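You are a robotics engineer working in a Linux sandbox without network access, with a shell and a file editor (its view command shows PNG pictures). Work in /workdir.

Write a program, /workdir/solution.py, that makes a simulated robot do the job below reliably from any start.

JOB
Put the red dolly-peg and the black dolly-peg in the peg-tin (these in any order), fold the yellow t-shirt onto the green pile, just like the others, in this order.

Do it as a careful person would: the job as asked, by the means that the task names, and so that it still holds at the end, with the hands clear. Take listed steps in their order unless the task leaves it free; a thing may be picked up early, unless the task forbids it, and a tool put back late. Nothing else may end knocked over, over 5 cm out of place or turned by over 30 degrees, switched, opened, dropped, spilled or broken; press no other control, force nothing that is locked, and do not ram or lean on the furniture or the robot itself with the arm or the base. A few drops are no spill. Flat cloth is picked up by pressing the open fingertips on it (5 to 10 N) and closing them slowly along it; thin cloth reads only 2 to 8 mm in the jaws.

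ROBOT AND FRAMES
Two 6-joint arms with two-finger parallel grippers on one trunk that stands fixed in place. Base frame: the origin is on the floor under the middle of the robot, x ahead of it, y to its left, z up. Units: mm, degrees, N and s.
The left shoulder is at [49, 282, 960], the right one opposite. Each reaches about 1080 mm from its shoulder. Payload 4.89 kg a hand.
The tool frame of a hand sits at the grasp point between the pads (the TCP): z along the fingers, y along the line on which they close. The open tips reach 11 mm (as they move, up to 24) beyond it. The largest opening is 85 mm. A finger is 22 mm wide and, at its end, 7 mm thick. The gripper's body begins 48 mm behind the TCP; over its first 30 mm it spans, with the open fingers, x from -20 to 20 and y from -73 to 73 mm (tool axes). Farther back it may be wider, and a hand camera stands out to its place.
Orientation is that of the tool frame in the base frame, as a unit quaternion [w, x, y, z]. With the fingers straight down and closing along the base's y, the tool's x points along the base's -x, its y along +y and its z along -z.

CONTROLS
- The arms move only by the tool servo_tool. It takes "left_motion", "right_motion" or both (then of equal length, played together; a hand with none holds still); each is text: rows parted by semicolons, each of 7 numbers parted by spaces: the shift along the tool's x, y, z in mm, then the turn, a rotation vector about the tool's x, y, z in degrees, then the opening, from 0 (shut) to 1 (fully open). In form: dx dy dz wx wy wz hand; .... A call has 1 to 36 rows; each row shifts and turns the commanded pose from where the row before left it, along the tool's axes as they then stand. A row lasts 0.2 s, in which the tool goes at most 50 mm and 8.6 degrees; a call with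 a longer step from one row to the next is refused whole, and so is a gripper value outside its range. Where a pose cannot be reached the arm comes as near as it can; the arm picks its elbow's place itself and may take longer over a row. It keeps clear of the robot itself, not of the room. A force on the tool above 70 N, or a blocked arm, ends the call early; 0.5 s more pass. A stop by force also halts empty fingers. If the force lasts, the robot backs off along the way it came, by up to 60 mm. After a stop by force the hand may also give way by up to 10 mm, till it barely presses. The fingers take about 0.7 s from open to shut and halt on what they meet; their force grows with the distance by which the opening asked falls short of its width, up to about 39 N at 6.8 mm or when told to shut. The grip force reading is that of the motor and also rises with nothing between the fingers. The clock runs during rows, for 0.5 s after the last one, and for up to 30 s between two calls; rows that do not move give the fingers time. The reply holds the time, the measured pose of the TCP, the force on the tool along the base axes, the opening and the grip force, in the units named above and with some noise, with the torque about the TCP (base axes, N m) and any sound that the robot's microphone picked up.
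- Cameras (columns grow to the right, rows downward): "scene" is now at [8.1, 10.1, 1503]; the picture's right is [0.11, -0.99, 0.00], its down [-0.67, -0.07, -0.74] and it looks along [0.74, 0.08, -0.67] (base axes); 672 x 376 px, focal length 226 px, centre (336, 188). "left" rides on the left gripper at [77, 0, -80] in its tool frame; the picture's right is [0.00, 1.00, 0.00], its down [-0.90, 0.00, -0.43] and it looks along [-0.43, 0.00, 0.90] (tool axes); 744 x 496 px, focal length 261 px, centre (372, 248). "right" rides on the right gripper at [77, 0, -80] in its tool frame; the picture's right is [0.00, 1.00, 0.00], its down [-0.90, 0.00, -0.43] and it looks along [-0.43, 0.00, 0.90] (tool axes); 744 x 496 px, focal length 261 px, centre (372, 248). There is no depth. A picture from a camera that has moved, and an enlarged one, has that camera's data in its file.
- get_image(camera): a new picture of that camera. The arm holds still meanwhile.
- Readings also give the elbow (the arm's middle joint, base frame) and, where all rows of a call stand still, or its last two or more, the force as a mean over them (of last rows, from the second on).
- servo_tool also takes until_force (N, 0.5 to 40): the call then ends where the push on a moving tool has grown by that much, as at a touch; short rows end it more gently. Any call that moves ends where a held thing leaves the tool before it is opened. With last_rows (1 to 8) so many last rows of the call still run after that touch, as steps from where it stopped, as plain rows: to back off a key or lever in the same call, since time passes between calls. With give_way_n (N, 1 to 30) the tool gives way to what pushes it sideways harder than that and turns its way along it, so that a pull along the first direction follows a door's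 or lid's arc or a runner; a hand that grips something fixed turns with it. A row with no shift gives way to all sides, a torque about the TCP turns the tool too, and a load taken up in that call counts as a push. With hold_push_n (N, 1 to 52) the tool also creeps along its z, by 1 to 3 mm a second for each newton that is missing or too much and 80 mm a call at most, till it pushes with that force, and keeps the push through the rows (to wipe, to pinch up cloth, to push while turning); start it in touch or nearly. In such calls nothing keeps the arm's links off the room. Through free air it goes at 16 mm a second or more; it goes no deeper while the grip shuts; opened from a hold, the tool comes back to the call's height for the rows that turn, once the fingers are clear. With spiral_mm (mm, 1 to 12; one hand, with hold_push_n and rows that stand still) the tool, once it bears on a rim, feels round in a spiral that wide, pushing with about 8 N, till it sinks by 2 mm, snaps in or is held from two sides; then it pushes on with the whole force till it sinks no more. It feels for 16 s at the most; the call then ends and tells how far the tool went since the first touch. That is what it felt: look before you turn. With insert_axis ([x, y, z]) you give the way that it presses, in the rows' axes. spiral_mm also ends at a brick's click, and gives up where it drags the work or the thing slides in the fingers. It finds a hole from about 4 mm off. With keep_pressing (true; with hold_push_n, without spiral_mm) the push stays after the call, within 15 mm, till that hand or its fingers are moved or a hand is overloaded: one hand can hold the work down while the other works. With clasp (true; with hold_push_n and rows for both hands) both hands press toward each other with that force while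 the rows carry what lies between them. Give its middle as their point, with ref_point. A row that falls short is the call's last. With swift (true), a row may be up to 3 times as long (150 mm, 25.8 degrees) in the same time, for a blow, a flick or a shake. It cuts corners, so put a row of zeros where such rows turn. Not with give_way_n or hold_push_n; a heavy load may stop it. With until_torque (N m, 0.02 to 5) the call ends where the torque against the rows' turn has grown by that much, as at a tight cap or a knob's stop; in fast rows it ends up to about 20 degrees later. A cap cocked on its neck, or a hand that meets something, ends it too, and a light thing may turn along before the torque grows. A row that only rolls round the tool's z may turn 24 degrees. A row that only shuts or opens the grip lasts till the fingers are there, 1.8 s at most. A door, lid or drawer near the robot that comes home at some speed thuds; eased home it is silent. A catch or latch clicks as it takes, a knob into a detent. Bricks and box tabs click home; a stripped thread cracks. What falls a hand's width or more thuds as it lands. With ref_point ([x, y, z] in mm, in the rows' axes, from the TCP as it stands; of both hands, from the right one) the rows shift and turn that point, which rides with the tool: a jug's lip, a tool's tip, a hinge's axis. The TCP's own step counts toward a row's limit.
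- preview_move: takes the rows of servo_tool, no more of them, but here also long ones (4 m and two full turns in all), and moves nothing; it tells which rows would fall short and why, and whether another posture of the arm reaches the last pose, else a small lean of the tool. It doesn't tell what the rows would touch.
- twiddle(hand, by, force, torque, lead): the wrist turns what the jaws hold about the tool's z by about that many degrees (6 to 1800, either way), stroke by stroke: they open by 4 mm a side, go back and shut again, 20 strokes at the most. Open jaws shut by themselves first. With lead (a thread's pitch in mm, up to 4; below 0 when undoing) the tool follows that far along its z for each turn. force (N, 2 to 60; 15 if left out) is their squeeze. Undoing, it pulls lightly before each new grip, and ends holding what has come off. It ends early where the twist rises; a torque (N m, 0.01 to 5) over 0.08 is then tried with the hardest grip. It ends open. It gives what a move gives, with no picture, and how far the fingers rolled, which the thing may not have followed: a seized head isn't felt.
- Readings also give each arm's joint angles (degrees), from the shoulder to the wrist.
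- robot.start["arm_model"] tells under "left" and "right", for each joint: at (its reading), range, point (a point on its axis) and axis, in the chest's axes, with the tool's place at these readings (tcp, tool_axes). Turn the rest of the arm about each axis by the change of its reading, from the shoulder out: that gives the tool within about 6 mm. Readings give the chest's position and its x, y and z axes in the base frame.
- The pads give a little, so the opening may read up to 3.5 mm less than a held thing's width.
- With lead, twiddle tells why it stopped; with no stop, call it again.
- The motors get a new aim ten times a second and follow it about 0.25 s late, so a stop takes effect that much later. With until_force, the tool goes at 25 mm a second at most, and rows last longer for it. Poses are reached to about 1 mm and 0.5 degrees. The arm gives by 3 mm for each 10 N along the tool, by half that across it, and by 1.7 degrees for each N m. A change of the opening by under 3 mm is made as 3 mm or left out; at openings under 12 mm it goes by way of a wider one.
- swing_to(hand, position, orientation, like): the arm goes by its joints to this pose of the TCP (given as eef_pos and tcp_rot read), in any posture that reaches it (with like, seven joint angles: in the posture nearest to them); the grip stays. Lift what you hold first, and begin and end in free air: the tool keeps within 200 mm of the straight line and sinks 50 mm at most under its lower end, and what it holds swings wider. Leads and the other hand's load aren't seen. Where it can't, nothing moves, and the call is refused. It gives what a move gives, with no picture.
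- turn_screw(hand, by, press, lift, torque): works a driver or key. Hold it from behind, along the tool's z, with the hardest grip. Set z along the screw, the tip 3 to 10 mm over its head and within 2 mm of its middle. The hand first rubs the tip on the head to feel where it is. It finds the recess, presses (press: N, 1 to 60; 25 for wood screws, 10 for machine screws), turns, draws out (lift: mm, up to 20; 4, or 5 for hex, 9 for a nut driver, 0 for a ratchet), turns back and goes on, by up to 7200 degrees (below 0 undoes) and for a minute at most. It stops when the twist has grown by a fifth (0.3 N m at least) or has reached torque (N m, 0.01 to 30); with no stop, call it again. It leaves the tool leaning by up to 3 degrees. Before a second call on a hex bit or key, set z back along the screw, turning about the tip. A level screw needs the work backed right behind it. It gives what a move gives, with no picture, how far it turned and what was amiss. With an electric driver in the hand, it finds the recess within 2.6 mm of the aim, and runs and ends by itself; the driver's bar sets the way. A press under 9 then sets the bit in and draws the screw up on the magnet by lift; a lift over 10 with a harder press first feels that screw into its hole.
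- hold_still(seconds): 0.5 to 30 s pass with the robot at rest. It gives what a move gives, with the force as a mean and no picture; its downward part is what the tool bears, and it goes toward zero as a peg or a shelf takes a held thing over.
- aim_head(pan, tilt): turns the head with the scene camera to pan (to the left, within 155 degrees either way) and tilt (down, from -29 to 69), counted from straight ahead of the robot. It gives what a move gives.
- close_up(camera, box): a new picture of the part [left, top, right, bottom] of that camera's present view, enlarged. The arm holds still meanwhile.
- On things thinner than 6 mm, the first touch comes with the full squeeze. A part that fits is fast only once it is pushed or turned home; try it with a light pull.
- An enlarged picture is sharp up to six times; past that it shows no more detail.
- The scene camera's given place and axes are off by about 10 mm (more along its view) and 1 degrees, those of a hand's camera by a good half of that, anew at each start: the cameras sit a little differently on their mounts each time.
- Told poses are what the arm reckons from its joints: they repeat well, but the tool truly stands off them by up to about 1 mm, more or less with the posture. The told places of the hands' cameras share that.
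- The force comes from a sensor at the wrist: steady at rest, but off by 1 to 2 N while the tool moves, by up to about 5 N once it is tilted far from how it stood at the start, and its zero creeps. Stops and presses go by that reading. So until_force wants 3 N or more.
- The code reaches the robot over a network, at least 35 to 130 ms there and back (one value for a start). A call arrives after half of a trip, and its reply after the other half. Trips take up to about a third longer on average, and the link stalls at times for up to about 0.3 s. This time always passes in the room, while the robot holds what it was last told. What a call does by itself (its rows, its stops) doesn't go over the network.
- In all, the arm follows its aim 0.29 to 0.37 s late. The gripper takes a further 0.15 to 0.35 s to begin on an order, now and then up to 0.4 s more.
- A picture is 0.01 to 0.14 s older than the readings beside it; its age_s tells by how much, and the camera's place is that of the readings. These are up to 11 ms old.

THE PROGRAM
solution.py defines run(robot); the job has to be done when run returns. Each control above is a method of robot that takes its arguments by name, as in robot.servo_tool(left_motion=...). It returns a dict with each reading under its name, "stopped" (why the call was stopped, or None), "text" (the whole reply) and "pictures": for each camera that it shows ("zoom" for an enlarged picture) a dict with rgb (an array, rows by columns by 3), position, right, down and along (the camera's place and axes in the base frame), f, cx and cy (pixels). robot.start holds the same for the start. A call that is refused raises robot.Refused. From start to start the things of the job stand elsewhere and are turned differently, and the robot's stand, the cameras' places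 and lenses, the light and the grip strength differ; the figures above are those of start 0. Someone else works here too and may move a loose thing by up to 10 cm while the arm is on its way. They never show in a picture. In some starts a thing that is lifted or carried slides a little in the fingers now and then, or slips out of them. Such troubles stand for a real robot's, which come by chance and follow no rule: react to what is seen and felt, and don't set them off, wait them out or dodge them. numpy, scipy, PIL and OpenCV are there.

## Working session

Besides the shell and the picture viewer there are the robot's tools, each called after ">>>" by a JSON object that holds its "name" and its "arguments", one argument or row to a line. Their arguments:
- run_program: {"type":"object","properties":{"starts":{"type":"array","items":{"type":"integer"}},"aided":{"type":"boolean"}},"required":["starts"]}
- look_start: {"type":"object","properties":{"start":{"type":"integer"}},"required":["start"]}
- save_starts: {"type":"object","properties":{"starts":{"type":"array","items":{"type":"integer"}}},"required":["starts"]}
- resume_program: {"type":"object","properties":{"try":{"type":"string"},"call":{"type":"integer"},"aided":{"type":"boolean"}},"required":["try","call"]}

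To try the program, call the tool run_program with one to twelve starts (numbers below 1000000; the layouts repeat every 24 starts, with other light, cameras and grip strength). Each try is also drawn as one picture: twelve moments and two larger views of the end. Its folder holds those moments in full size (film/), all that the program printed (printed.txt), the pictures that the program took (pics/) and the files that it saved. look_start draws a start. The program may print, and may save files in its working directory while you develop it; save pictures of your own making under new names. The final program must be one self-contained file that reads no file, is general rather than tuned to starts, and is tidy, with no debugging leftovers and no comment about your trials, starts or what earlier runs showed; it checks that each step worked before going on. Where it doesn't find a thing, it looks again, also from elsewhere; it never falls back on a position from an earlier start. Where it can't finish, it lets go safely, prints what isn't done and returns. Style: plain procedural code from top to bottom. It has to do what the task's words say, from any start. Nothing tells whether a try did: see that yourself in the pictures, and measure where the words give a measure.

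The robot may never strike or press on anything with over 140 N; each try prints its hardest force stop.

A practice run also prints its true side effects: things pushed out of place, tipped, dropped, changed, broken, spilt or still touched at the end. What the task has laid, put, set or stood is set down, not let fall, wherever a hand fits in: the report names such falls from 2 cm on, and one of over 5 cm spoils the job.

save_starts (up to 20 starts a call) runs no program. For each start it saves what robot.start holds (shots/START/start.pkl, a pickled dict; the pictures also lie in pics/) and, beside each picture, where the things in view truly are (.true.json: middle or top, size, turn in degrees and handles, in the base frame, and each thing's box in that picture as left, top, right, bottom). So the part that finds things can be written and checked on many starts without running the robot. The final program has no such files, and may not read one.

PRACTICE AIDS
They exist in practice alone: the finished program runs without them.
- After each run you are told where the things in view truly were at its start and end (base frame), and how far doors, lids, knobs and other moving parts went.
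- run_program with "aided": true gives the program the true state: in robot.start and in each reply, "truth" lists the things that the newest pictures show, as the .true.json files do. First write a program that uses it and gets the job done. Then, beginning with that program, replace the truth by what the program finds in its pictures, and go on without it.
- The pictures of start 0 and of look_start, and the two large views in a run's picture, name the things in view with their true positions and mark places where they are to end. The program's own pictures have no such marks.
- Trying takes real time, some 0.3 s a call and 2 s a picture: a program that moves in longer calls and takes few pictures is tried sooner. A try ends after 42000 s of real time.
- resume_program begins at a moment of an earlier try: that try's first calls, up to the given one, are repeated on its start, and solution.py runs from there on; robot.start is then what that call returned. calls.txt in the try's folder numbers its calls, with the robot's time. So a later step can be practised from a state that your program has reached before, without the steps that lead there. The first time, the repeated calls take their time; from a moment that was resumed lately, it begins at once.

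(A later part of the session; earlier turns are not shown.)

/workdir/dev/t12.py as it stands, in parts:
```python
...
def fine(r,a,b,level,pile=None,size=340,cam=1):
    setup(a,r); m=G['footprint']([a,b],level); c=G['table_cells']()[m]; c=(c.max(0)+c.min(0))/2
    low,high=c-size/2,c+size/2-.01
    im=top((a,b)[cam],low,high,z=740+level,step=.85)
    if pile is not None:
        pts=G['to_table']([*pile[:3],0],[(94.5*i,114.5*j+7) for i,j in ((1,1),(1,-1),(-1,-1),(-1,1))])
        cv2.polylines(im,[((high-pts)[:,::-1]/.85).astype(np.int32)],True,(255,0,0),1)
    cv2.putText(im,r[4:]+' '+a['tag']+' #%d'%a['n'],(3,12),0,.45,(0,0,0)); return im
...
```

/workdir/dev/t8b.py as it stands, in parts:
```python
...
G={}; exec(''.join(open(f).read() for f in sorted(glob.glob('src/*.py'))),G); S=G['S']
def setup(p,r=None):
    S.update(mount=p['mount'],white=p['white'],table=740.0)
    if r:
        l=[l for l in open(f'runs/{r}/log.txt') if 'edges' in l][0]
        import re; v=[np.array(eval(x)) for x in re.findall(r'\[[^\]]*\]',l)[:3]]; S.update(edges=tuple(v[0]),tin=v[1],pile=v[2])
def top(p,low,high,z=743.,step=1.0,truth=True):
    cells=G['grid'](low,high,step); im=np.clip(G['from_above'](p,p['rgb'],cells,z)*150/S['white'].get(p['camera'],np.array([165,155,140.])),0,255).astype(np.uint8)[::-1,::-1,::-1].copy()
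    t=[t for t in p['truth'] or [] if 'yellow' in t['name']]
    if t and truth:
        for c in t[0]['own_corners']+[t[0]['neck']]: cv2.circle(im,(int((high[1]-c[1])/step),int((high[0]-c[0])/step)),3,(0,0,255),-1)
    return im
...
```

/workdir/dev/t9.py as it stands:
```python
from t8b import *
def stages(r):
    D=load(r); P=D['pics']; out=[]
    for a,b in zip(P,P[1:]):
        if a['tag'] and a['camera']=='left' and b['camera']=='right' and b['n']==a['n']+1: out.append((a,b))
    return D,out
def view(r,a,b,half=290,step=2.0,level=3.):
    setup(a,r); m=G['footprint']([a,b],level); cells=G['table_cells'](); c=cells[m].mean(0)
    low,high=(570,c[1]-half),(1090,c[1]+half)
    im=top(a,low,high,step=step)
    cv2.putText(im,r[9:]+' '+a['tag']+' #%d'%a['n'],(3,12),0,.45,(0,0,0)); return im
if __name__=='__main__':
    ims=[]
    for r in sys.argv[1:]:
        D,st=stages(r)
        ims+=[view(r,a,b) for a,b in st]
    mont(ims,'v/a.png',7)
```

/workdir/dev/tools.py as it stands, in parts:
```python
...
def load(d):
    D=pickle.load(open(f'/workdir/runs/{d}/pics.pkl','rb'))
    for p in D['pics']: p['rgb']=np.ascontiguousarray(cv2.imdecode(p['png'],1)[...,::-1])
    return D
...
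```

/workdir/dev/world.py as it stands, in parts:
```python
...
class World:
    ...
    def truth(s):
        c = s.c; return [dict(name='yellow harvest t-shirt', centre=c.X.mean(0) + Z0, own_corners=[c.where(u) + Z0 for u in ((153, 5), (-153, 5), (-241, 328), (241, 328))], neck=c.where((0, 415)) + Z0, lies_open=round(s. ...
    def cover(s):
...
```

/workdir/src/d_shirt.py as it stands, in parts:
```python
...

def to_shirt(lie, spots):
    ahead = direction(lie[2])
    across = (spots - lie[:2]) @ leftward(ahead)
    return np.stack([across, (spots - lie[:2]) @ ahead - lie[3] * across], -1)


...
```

View /workdir/v/a.png

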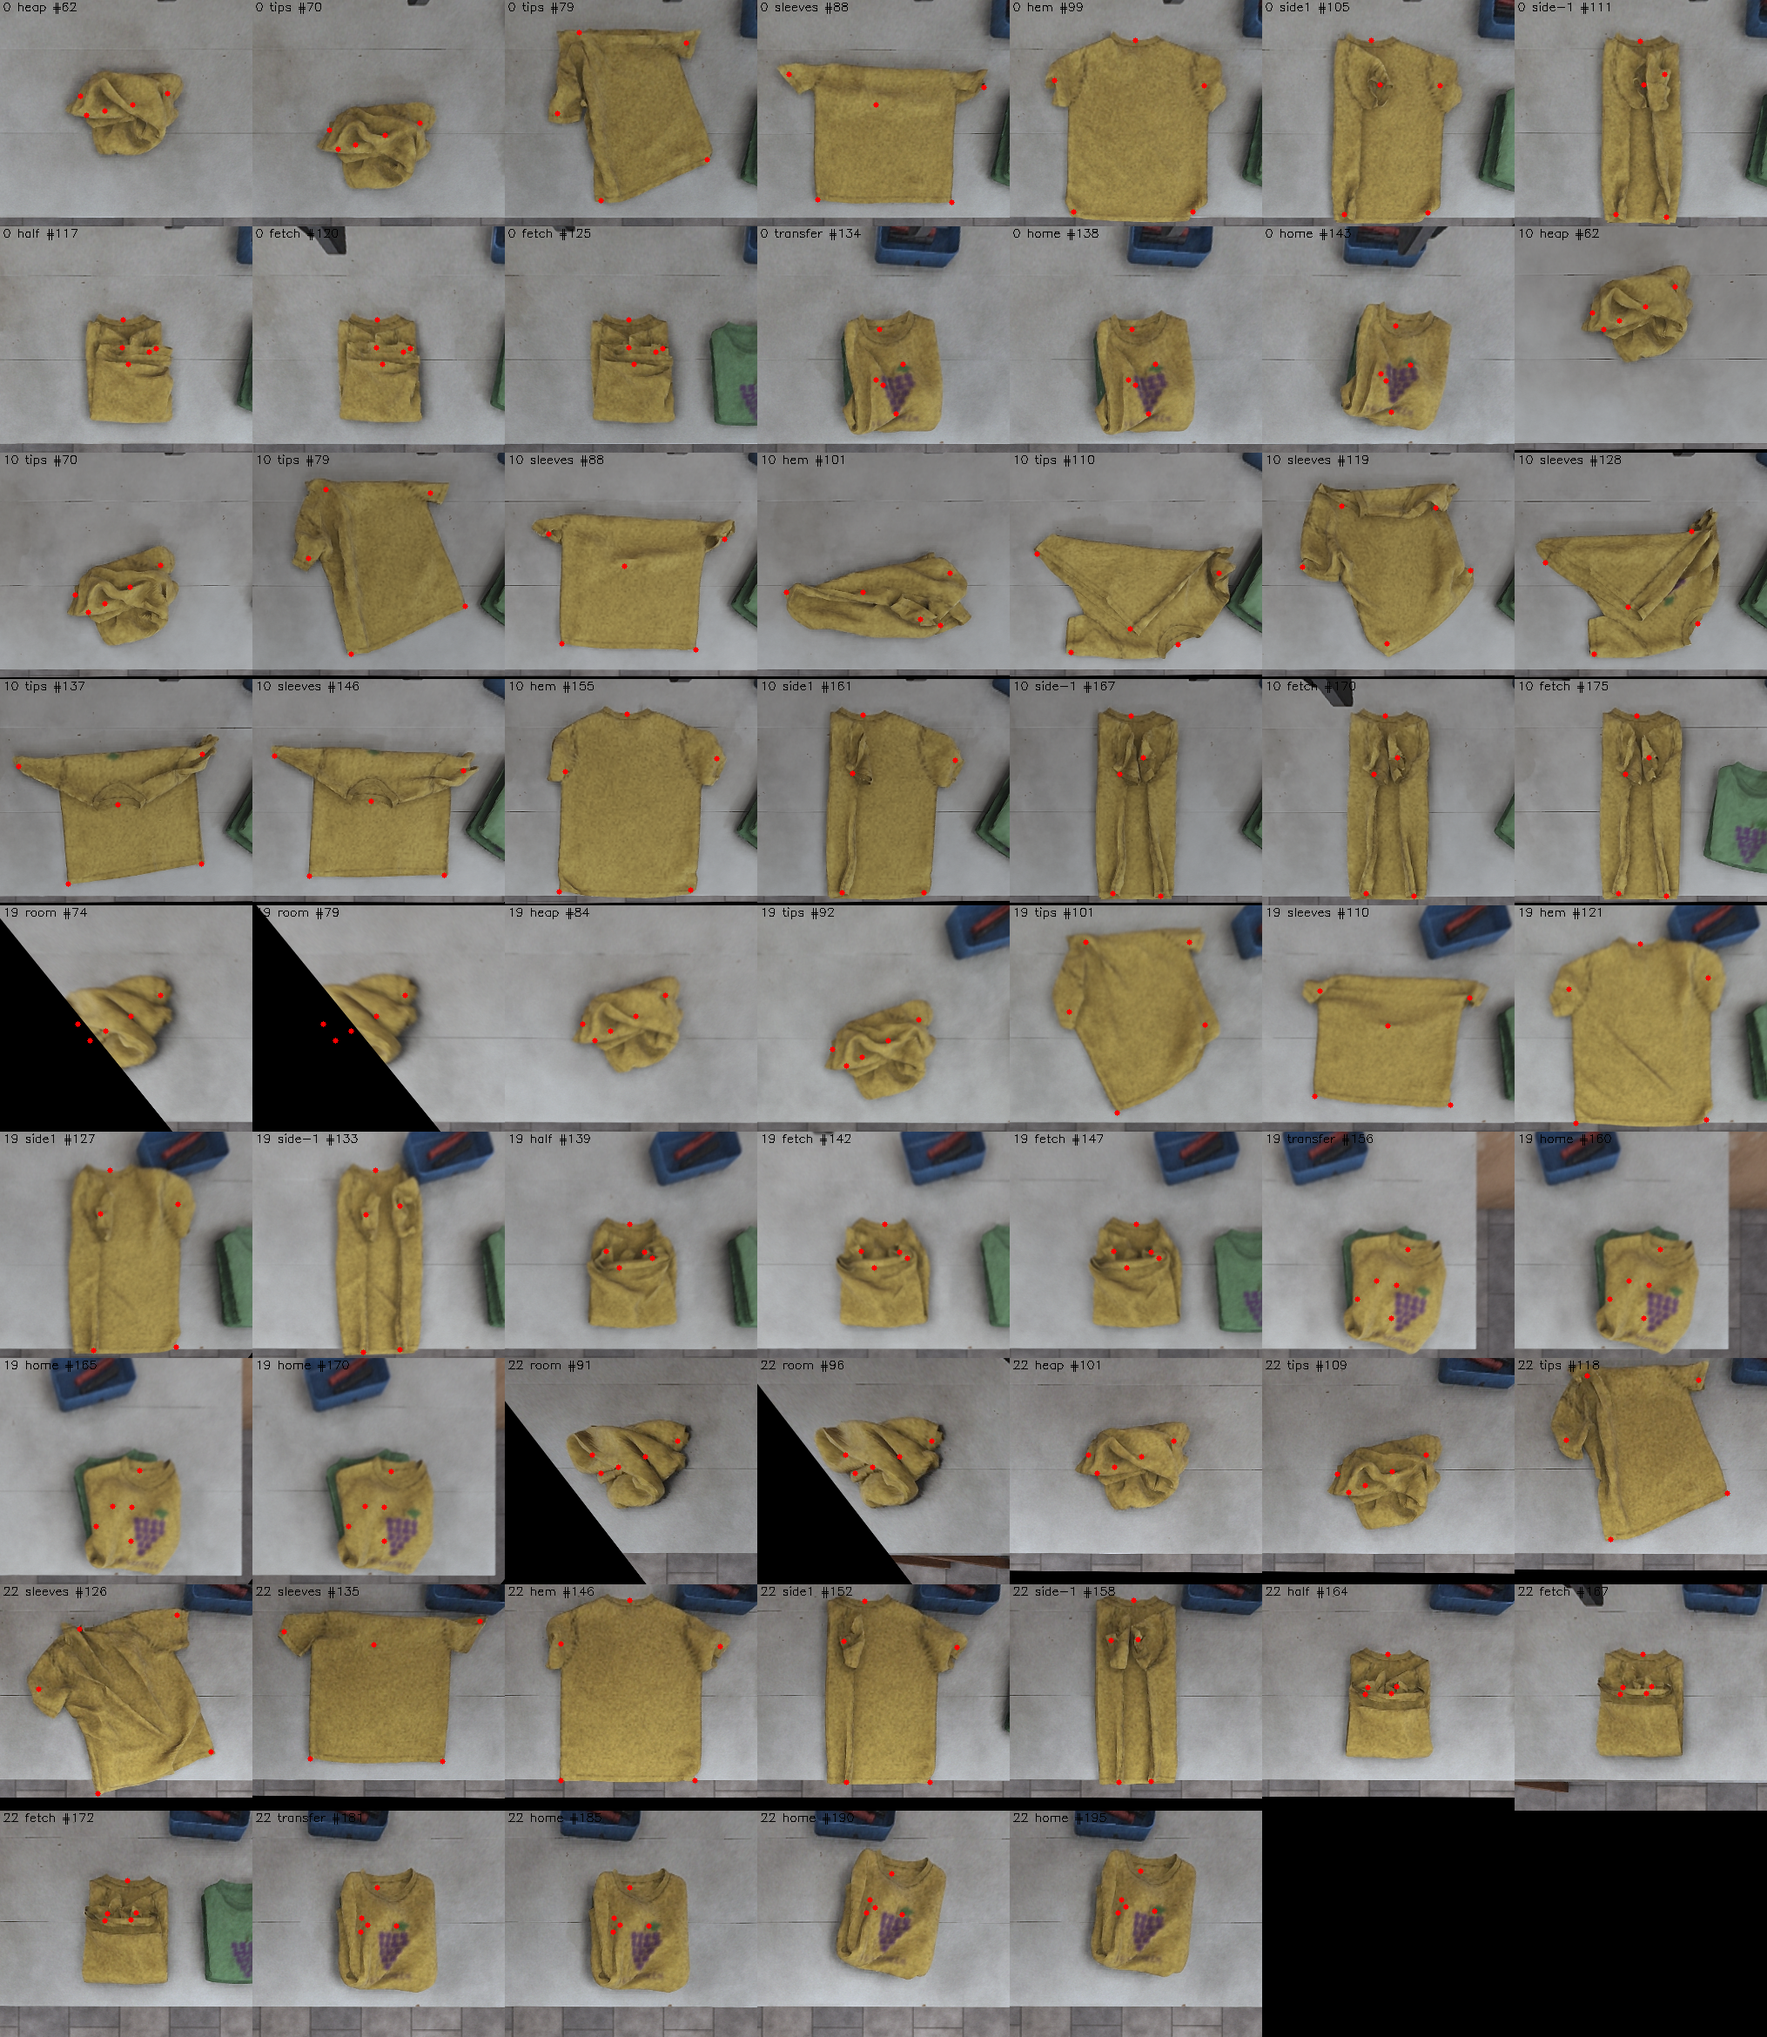

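```bash
cd /workdir && cat > dev/t14.py <<'E'
from t9 import *
import re
ims=[]
for r in sys.argv[1:]:
    D,st=stages(r); lie=D['data']['lie']
    st=[s for s in st if s[0]['tag'] in('hem','side1','side-1')][-3:]
    for k,(a,b) in enumerate(st):
        if k==1: continue
        setup(a,r); c=G['to_table'](lie,(0,335)); w=(270,0,130)[k]
        for p in (a,b)[:1+(k==2)]:
            im=top(p,c-(120,w),c+(119.9,w-.1),z=748.,step=.7); cv2.putText(im,r[9:]+' '+a['tag'],(3,12),0,.45,(0,0,0)); ims.append(im)
    t=[t for t in st[0][1]['truth'] if 'yellow' in t['name']][0]
    print(r,lie.round(1),[G['to_shirt'](lie,np.array(c[:2])).round().tolist()+[c[2]-740] for c in t['own_corners']+[t['neck']]])
rows=[np.hstack([im[:342] for im in ims[i:i+3]]) for i in range(0,len(ims),3)]; w=min(r.shape[1] for r in rows)
cv2.imwrite('v/a.png',np.vstack([r[:,:w] for r in rows]))
E
python dev/t14.py 013_start0 013_start1 013_start5 013_start13 013_start22
```

```text
013_start0 [ 5.691e+02 -8.400e+00 -1.000e-01  0.000e+00  3.149e+02  1.270e+01] [[-132.0, 37.0, 1.0], [142.0, 31.0, 2.0], [187.0, 333.0, 2.0], [-156.0, 328.0, 1.0], [1.0, 429.0, 2.0]]
013_start1 [581.6   2.    1.9   0.  318.1  11.1] [[-154.0, 24.0, 2.0], [158.0, 14.0, 2.0], [161.0, 322.0, 1.0], [-188.0, 323.0, 1.0], [2.0, 429.0, 2.0]]
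013_start5 [580.8   0.8 359.6  -0.  319.2  15.1] [[-144.0, 18.0, 12.0], [157.0, 21.0, 2.0], [159.0, 321.0, 1.0], [-157.0, 316.0, 1.0], [4.0, 430.0, 2.0]]
013_start13 [580.7  -7.4   1.9   0.  311.9  12.3] [[-147.0, 27.0, 2.0], [153.0, 18.0, 2.0], [153.0, 317.0, 2.0], [-150.0, 322.0, 9.0], [0.0, 430.0, 2.0]]
013_start22 [623.   -3.8   0.    0.  320.4  13.1] [[-147.0, 21.0, 2.0], [161.0, 13.0, 6.0], [161.0, 327.0, 1.0], [-205.0, 331.0, 7.0], [3.0, 431.0, 2.0]]
```

View /workdir/v/a.png

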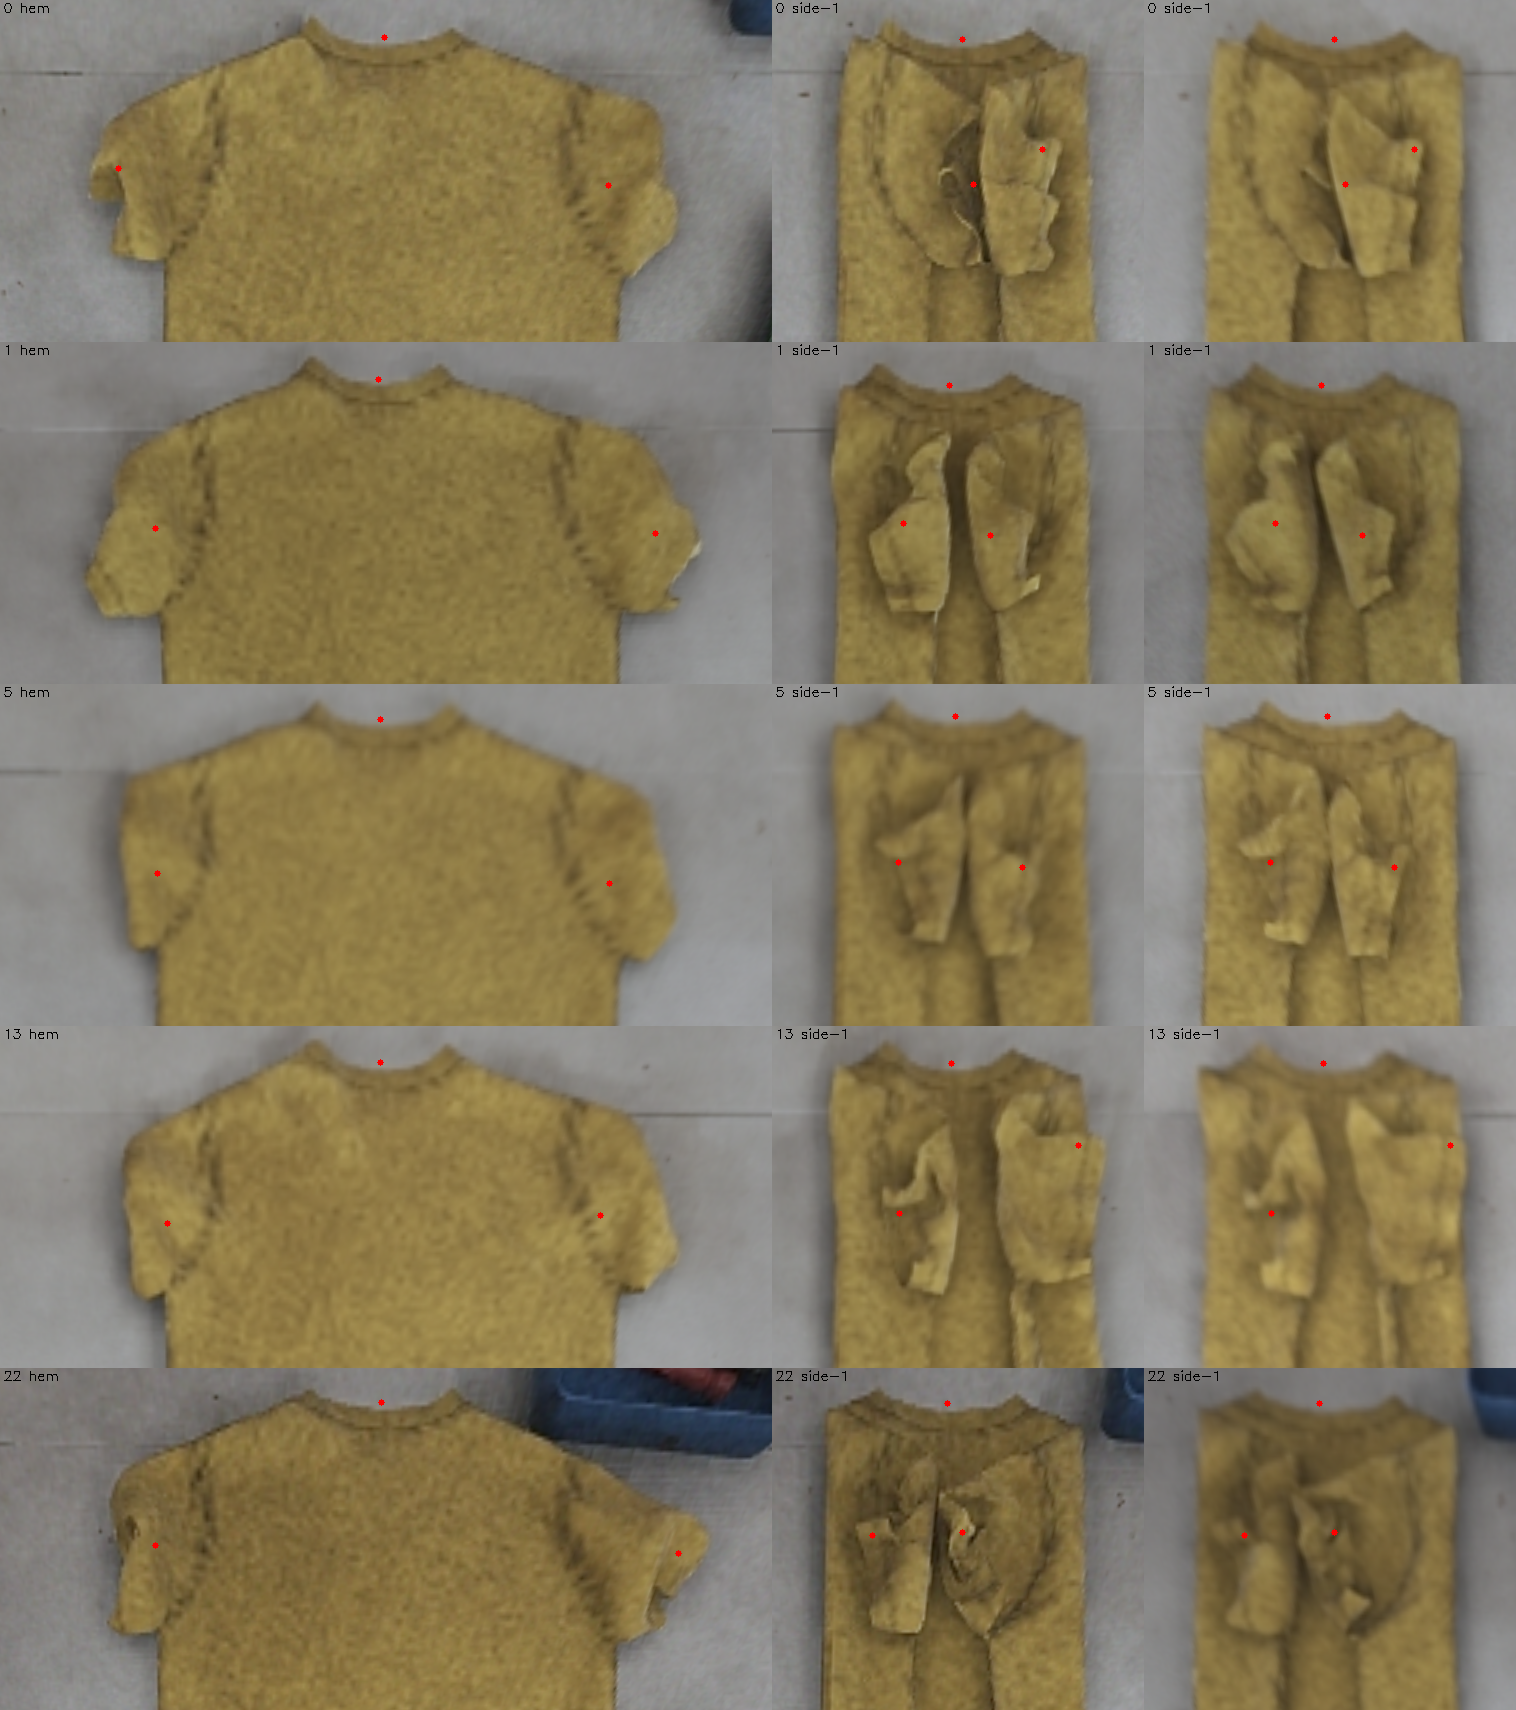

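```bash
cd /workdir && ls shots | tr '\n' ' '; ls shots/0 shots/0/pics; cat > dev/lay24.py <<'E'
import json,glob,pickle,numpy as np
L={}
for k in range(24):
    T={}
    for f in glob.glob(f'shots/{k}/**/*.true.json',recursive=True):
        j=json.load(open(f)); j=j if isinstance(j,list) else j.get('things',j)
        for t in j: T.setdefault(t['name'],t)
    g=lambda n:[(round(t.get('centre',t.get('top'))[0]),round(t.get('centre',t.get('top'))[1]),round(t['yaw'])) for m,t in T.items() if n in m]
    print(k,g('tin'),g('folded'),g('yellow') if 0 else '')
E
python dev/lay24.py; grep -h edges runs/013*/log.txt | cut -c1-140; grep -h ' lay ' runs/013_start{19,20,22,3}/log.txt
```

```text
0 1 10 11 12 13 14 15 16 17 18 19 2 20 21 22 23 3 4 5 6 7 8 9 shots/0:
pics
start.pkl

shots/0/pics:
000_left.json
000_left.png
000_left.true.json
000_right.json
000_right.png
000_right.true.json
000_scene.json
000_scene.png
000_scene.true.json
0 [(1048, -340, -94)] [(765, -362, -101)] 
1 [(1100, -369, -96)] [(785, -456, -75)] 
2 [(1078, -333, -104)] [(800, -304, -87)] 
3 [(1072, -287, -92)] [(778, -295, -95)] 
4 [(1008, -269, -89)] [(795, -330, -91)] 
5 [(1092, -479, -109)] [(849, -488, -71)] 
6 [(1082, -405, -57)] [(799, -431, -114)] 
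7 [(1079, -347, -82)] [(846, -330, -102)] 
8 [(1021, -360, -118)] [] 
9 [(1058, -562, -74)] [] 
10 [(1075, -369, -120)] [(784, -365, -120)] 
11 [(1030, -445, -123)] [(761, -395, -88)] 
12 [(1106, -352, -68)] [(825, -400, -72)] 
13 [(1038, -514, -127)] [(785, -525, -67)] 
14 [(1071, -335, -117)] [(810, -376, -81)] 
15 [(1037, -271, -92)] [] 
16 [(1043, -223, -72)] [(793, -290, -69)] 
17 [(1087, -439, -123)] [] 
18 [(1066, -349, -73)] [(760, -511, -88)] 
19 [(1030, -147, -74)] [(761, -195, -82)] 
20 [] [(846, -184, -106)] 
21 [(1082, -327, -115)] [(790, -252, -65)] 
22 [(1074, -191, -95)] [] 
23 [(1066, -192, -56)] [(780, -223, -64)] 
   edges [588.0, -705.0, 700.0] tin [1051.9, -341.3, 87.4, 163.5, 94.3, 36.3] pile [756.4, -357.4, -11.4, 198.3, 170.5, 39.7] left over [] {
   edges [590.0, -805.0, 605.0] tin [1107.7, -370.7, 85.3, 163.7, 95.0, 35.4] pile [777.2, -456.3, 13.5, 201.9, 167.8, 39.3] left over [] {'
   edges [590.0, -705.0, 700.0] tin [1080.2, -370.1, 58.9, 163.6, 92.0, 36.6] pile [778.1, -359.1, -32.6, 198.1, 169.9, 39.5] left over [] {
   edges [590.0, -950.0, 450.0] tin [1039.9, -514.9, 51.9, 163.9, 84.9, 38.9] pile [774.9, -524.4, 20.1, 201.7, 164.7, 39.5] left over [] {'
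   edges [590.0, -500.0, 905.0] tin [1033.0, -148.1, -73.8, 162.2, 95.3, 37.4] pile [750.4, -193.6, 7.9, 200.8, 170.2, 39.7] left over [] {'
   edges [590.0, -605.0, 800.0] tin [1075.4, -257.9, 269.4, 163.2, 95.0, 35.5] pile [839.1, -179.5, -18.6, 199.0, 169.9, 39.6] left over [] 
   edges [638.0, -660.0, 750.0] tin [1078.5, -194.1, 85.9, 163.8, 94.1, 36.5] pile [851.8, -239.0, -8.1, 197.3, 170.5, 39.6] left over [] {'
   edges [590.0, -605.0, 800.0] tin [1079.6, -290.3, 89.0, 163.7, 94.9, 37.0] pile [769.2, -292.3, -5.4, 199.5, 170.6, 39.8] left over [] {'
   edges [590.0, -805.0, 600.0] tin [1096.3, -483.0, 252.4, 163.2, 94.9, 33.6] pile [837.7, -488.9, 16.1, 201.4, 167.4, 38.8] left over [] {
   edges [590.0, -1005.0, 400.0] tin [1065.0, -564.2, -74.6, 162.0, 95.6, 36.8] pile [821.3, -710.5, -12.2, 201.4, 169.9, 37.4] left over []
   lay (array([1000.        ,  148.95251465]), np.float64(0.0)) 286.2 383.5 False
   lay (array([890.        ,  -1.04748535]), np.float64(0.0)) 346.0 270.2 False
   lay (array([620.        ,   8.95251465]), np.float64(180.0)) 278.3 385.9 True
   lay (array([1000.,    0.]), np.float64(0.0)) 284.2 388.3 False
   lay (array([900.,   0.]), np.float64(0.0)) 397.8 274.9 False
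   lay (array([620.,   0.]), np.float64(180.0)) 286.2 377.8 True
   lay (array([1048.,  100.]), np.float64(0.0)) 281.9 380.7 False
   lay (array([998.,   0.]), np.float64(0.0)) 446.1 326.9 False
   lay (array([668.,   0.]), np.float64(180.0)) 273.6 362.2 True
   lay (array([990.,   0.]), np.float64(0.0)) 285.7 372.6 False
   lay (array([900.,   0.]), np.float64(0.0)) 429.3 282.3 False
   lay (array([620.,   0.]), np.float64(180.0)) 291.8 381.0 True
```

```bash
cd /workdir && ls && wc -l src/*.py dev/*.py && cat build.sh && cat src/a_base.py
```

```text
build.sh
dev
mont.py
pics
runs
shots
solution.py
src
start0
v
   267 src/a_base.py
   172 src/b_see.py
   380 src/c_pegs.py
   216 src/d_shirt.py
   341 src/e_cloth.py
   223 src/f_fold.py
   185 dev/cloth.py
    21 dev/col.py
    32 dev/col2.py
    47 dev/dbg.py
    16 dev/e1.py
     9 dev/e10.py
    15 dev/e2.py
    23 dev/e3.py
     5 dev/e4.py
   104 dev/e5.py
    76 dev/e6.py
    30 dev/e7.py
    14 dev/e8.py
    47 dev/e9.py
    32 dev/fake.py
   117 dev/jit.py
    13 dev/l1.py
    16 dev/l2.py
    15 dev/l3.py
    25 dev/l4.py
     5 dev/l5.py
     8 dev/l6.py
     6 dev/l7.py
     9 dev/lay24.py
    79 dev/lib0.py
    15 dev/mkstates.py
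   258 dev/old2_d_cloth.py
   276 dev/old3_e_cloth.py
   120 dev/old3_f_fold.py
   114 dev/old_d_cloth.py
    17 dev/pinches.py
     8 dev/t10.py
    22 dev/t11.py
    26 dev/t12.py
     8 dev/t13.py
    15 dev/t14.py
    13 dev/t7.py
    19 dev/t7b.py
    15 dev/t7c.py
     9 dev/t7d.py
     9 dev/t7e.py
    15 dev/t8.py
    21 dev/t8b.py
    17 dev/t8c.py
    17 dev/t9.py
    11 dev/t9b.py
    13 dev/t9c.py
    21 dev/t_cal.py
    23 dev/t_cloth.py
    13 dev/t_e5.py
    10 dev/t_lay.py
    23 dev/t_peg.py
    15 dev/t_peg2.py
    18 dev/t_peg3.py
    14 dev/t_pile.py
    14 dev/tools.py
   210 dev/world.py
  3947 total
#!/bin/sh
cd /workdir; cat src/*.py dev/dbg.py dev/$1.py > solution.py; python3 -c "import ast;ast.parse(open('solution.py').read())"; python3 -m pyflakes solution.py 2>/dev/null; wc -l solution.py
import itertools

import cv2
import numpy as np
from scipy import ndimage
from scipy.optimize import least_squares
from scipy.spatial.transform import Rotation

HANDS = ("left", "right")
SIDE = {"left": 1.0, "right": -1.0}
OTHER = {"left": "right", "right": "left"}
UP = np.array([0.0, 0.0, 1.0])
FULL_OPENING = 85.0

S = {}


class GiveUp(Exception):
    """A step cannot be finished."""


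# ---------------------------------------------------------------- geometry

def unit(v):
    v = np.asarray(v, float)
    return v / max(np.linalg.norm(v), 1e-9)


def heading(v):
    return float(np.degrees(np.arctan2(v[1], v[0])))


def direction(degrees):
    return np.array([np.cos(np.radians(degrees)), np.sin(np.radians(degrees))])


def leftward(v):
    return np.array([-v[1], v[0]])


def wrap(degrees, period=360.0):
    return (degrees + period / 2) % period - period / 2


def spin(axis, degrees):
    return Rotation.from_rotvec(np.multiply.outer(np.radians(degrees), unit(axis))).as_matrix()


def above(xy, height):
    """The point at that height over the table."""
    return np.array([xy[0], xy[1], S["table"] + height])


# ---------------------------------------------------------------- arms

def arm_base(hand):
    return np.array([60.0, 420.0 * SIDE[hand], 960.0])


def outward(hand, point):
    """The heading from an arm's base to a point."""
    return heading(np.asarray(point)[:2] - arm_base(hand)[:2])


def tool(yaw, pitch=0.0, lean=0.0, toward=0.0):
    """Fingers down, closing across the heading yaw, their tips pitched along it and then leant toward a heading."""
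    turned = spin(UP, yaw) @ spin([0, 1, 0], -pitch) @ np.diag([-1.0, 1.0, -1.0])
    return spin([*leftward(direction(toward)), 0], -lean) @ turned


def posture(hand, position, rotation):
    """The stretch in mm that the arm has left at tool poses, the roll of its wrist and how far it is from locking."""
    along, across = rotation[..., 2], rotation[..., 0]
    wrist = position - 242.0 * along - arm_base(hand)
    flat = np.maximum(np.hypot(wrist[..., 0], wrist[..., 1]), 135.0)
    angle = np.arctan2(wrist[..., 1], wrist[..., 0]) + SIDE[hand] * np.arcsin(134.0 / flat)
    link = np.cross(along, np.stack([-np.sin(angle), np.cos(angle), 0 * angle], -1))
    freedom = np.linalg.norm(link, axis=-1)
    link = link / np.maximum(freedom, 1e-6)[..., None]
    roll = np.degrees(np.arctan2((across * np.cross(along, link)).sum(-1), -(across * link).sum(-1)))
    end = wrist - 100.0 * link
    return 817.0 - np.hypot(end[..., 0] * np.cos(angle) + end[..., 1] * np.sin(angle), end[..., 2]), roll, freedom


def reach_left(hand, position, rotation):
    """The stretch that the arm has left at tool poses; below zero where it cannot take them."""
    stretch, roll, freedom = posture(hand, position, rotation)
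    return np.where((np.abs(roll) < 165) & (freedom > 0.35), stretch, -100.0)


def leant_tool(hand, position, yaw, spare=12.0):
    """The most upright tool rotation with that yaw in which the arm reaches a point."""
    for lean in np.arange(0.0, 90.0, 2.0):
        rotation = tool(yaw, 0.0, lean, outward(hand, position))
        if reach_left(hand, position, rotation) >= spare:
            return rotation
    return tool(yaw, 0.0, 60.0, outward(hand, position))


def arm_balls(hand, position, rotation):
    """Middles and radii of balls that fill an arm and its gripper."""
    base, along = arm_base(hand), rotation[:, 2]
    wrist = position - 242.0 * along
    angle = heading(wrist - base) + SIDE[hand] * np.degrees(np.arcsin(134.0 / max(np.hypot(*(wrist - base)[:2]), 135.0)))
    ahead, aside = spin(UP, angle).T[:2]
    end = wrist - 100.0 * unit(np.cross(along, aside))
    far, high = (end - base) @ ahead, (end - base)[2]
    span = min(np.hypot(far, high), 816.0)
    rise = np.arctan2(high, far) + np.arccos(min((425.0 ** 2 + span ** 2 - 392.0 ** 2) / (850.0 * span), 1.0))
    chain = [position - 90.0 * along, wrist, end, base + far * ahead + high * UP,
             base + 425.0 * (np.cos(rise) * ahead + np.sin(rise) * UP)]
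    links = np.concatenate([np.linspace(a, b, count) for a, b, count in zip(chain, chain[1:], (5, 3, 4, 9))])
    gripper = np.array([(0, 0, 10, 26), (0, -25, -28, 22), (0, 25, -28, 22), (0, -48, -70, 25), (0, 48, -70, 25),
                        (77, 0, -85, 24), (-52, 0, -112, 26)], float)
    return np.vstack([links, position + gripper[:, :3] @ rotation.T]), np.append(np.full(len(links), 46.0), gripper[:, 3])


def arms_gap(these, those):
    """The least room between the balls of the two arms, over pairs of their poses."""
    return min((np.linalg.norm(a[:, None] - b, axis=2) - radii[:, None] - others).min()
               for (a, radii), (b, others) in zip(these, those))


def note(reply):
    S["reply"] = reply
    return reply


def measured(hand):
    w, x, y, z = S["reply"][hand + "_tcp_rot"]
    return np.array(S["reply"][hand + "_eef_pos"], float), Rotation.from_quat([x, y, z, w]).as_matrix()


def grip_width(hand):
    return S["reply"][hand + "_grip_width"]


def place(hand):
    return S["aim"][hand][0].copy()


def row_steps(pose, rows):
    position, rotation = pose[:2]
    steps = []
    for next_position, next_rotation, opening in rows:
        turn = Rotation.from_matrix(rotation.T @ next_rotation).as_rotvec(degrees=True)
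        steps.append([*rotation.T @ (next_position - position), *turn, np.clip(opening / FULL_OPENING, 0, 1)])
        position, rotation = next_position, next_rotation
    return np.array(steps)


def play(rows, **options):
    """Play rows of (position, rotation, opening in mm) for one or both hands; return why it stopped, if it did."""
    count = len(next(iter(rows.values())))
    for first in range(0, count, 36):
        part = {hand: rows[hand][first:first + 36] for hand in rows}
        steps = {hand: row_steps(S["aim"][hand], part[hand]) for hand in part}
        texts = {hand + "_motion": "; ".join(" ".join("%.3f" % v for v in step) for step in steps[hand]) for hand in part}
        sizes = np.linalg.norm(np.vstack(list(steps.values()))[:, :6].reshape(-1, 2, 3), axis=2)
        swift = {"swift": True} if (sizes > (49.9, 8.58)).any() else {}
        reply = note(S["robot"].servo_tool(**texts, **swift, **options))
        misses = {hand: np.linalg.norm(measured(hand)[0] - part[hand][-1][0]) for hand in part}
        stopped = reply["stopped"] or ("fell short" if max(misses.values()) > 22.0 else None)
        for hand in part:
            opening = part[hand][0 if stopped and abs(grip_width(hand) - part[hand][-1][2]) > 10 else -1][2]
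            S["aim"][hand] = (*measured(hand), opening) if stopped or misses[hand] > 9.0 else part[hand][-1]
        if stopped:
            return stopped
    return None


def blend(hand, a, b, share):
    """A pose between two others, with the wrist rolled the way round that its joint allows."""
    position = a[0] + share * (b[0] - a[0])
    swing = Rotation.align_vectors([b[1][:, 2]], [a[1][:, 2]])[0].as_rotvec()
    twist = heading(a[1].T @ Rotation.from_rotvec(-swing).as_matrix() @ b[1][:, 0])
    rolled = posture(hand, *a[:2])[1] - posture(hand, *b[:2])[1]
    twist = rolled + wrap(twist - rolled)
    rotation = Rotation.from_rotvec(share * swing).as_matrix() @ a[1] @ spin(UP, share * twist)
    return position, rotation, a[2] + share * (b[2] - a[2])


def path(ways, speed, before=None):
    """Rows that take hands in step through waypoints (position, rotation, opening); None keeps what is there."""
    rows = {hand: list(before[hand]) if before else [] for hand in ways}
    stations = {}
    for hand, way in ways.items():
        stations[hand] = [rows[hand][-1] if before else S["aim"][hand]]
        for point in way if isinstance(way, list) else [way]:
            last = stations[hand][-1]
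            stations[hand].append(tuple(old if new is None else np.asarray(new, float) for old, new in zip(last, point)))
    legs = max(len(way) for way in stations.values()) - 1
    lengths = np.full(legs, 0.05)
    for hand, way in stations.items():
        way += [way[-1]] * (legs + 1 - len(way))
        for k in range(legs):
            turn = 4 * Rotation.from_matrix(way[k][1].T @ blend(hand, way[k], way[k + 1], 0.25)[1]).magnitude()
            lengths[k] = max(lengths[k], np.linalg.norm(way[k + 1][0] - way[k][0]) / (0.2 * speed),
                             np.degrees(turn) / (16.0 if speed > 240 else 8.2))
    marks = np.concatenate([[0.0], np.cumsum(lengths)])
    paces = np.ones(int(np.ceil(marks[-1])) + (marks[-1] > 2))
    if len(paces) > 2:
        paces[[0, -1]] = 0.5
    for mark in np.cumsum(paces) / paces.sum() * marks[-1]:
        k = min(np.searchsorted(marks, mark) - 1, legs - 1)
        for hand, way in stations.items():
            rows[hand].append(blend(hand, way[k], way[k + 1], (mark - marks[k]) / lengths[k]))
    return rows


def move(ways, speed=220.0, **options):
    return play(path(ways, speed), **options)


def set_opening(openings):
    """Open or shut fingers where the hands stand."""
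    return play({hand: [(*S["aim"][hand][:2], opening)] for hand, opening in openings.items()})


def parked(hand):
    """A waypoint beside the robot, out of the scene camera's view of the table."""
    return np.array([540.0, 610.0 * SIDE[hand], 1130.0]), tool(0.0), None


def withdraw(hands, height=150.0):
    """Raise hands straight up and park them."""
    ways = {}
    for hand in hands:
        lifted = place(hand)
        lifted[2] = max(lifted[2], S["table"] + height)
        ways[hand] = [(lifted, None, None), parked(hand)]
    move(ways, speed=450.0)


def travel(goals):
    """Bring the hands through free air to a waypoint each, one after the other where the arms would meet."""
    stay = dict.fromkeys(HANDS, (None, None, None))
    for attempt in range(3):
        lifted = {}
        for hand in HANDS:
            rise = max(S["table"] + 170.0 - place(hand)[2], 0.0)
            lifted[hand] = (place(hand) + [*-0.3 * rise * direction(outward(hand, place(hand))), rise], None, None)
        orders = [[goals]] + [[{hand: goals[hand]}, goals] for hand in HANDS]
        orders += [[{hand: parked(hand)}, {hand: parked(hand), OTHER[hand]: goals[OTHER[hand]]}, goals] for hand in HANDS]
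        best = -np.inf, None
        for order in orders[3 * (attempt > 0):]:
            rows = path({hand: [lifted[hand]] + [{**stay, **step}[hand] for step in order] for hand in HANDS}, 400.0)
            gap = arms_gap(*([arm_balls(hand, *row[:2]) for row in rows[hand][min(2, len(rows[hand]) - 1):]] for hand in HANDS))
            best = max(best, (gap, rows), key=lambda pair: pair[0])
            if gap > 16:
                break
        if not play(best[1]):
            return
    raise GiveUp("an arm is held up")


def tip_reach(opening):
    """How far the fingertips stand out beyond the TCP at an opening."""
    return np.sqrt(57.0 ** 2 - (opening / 2 - 5.5) ** 2) - 32.8


def begin(robot):
    S.clear()
    S.update(robot=robot, table=740.0, white={}, whole={}, mount={camera: np.zeros(6) for camera in (*HANDS, "scene")})
    note(robot.start)
    S["aim"] = {hand: (*measured(hand), min(grip_width(hand), FULL_OPENING)) for hand in HANDS}
```

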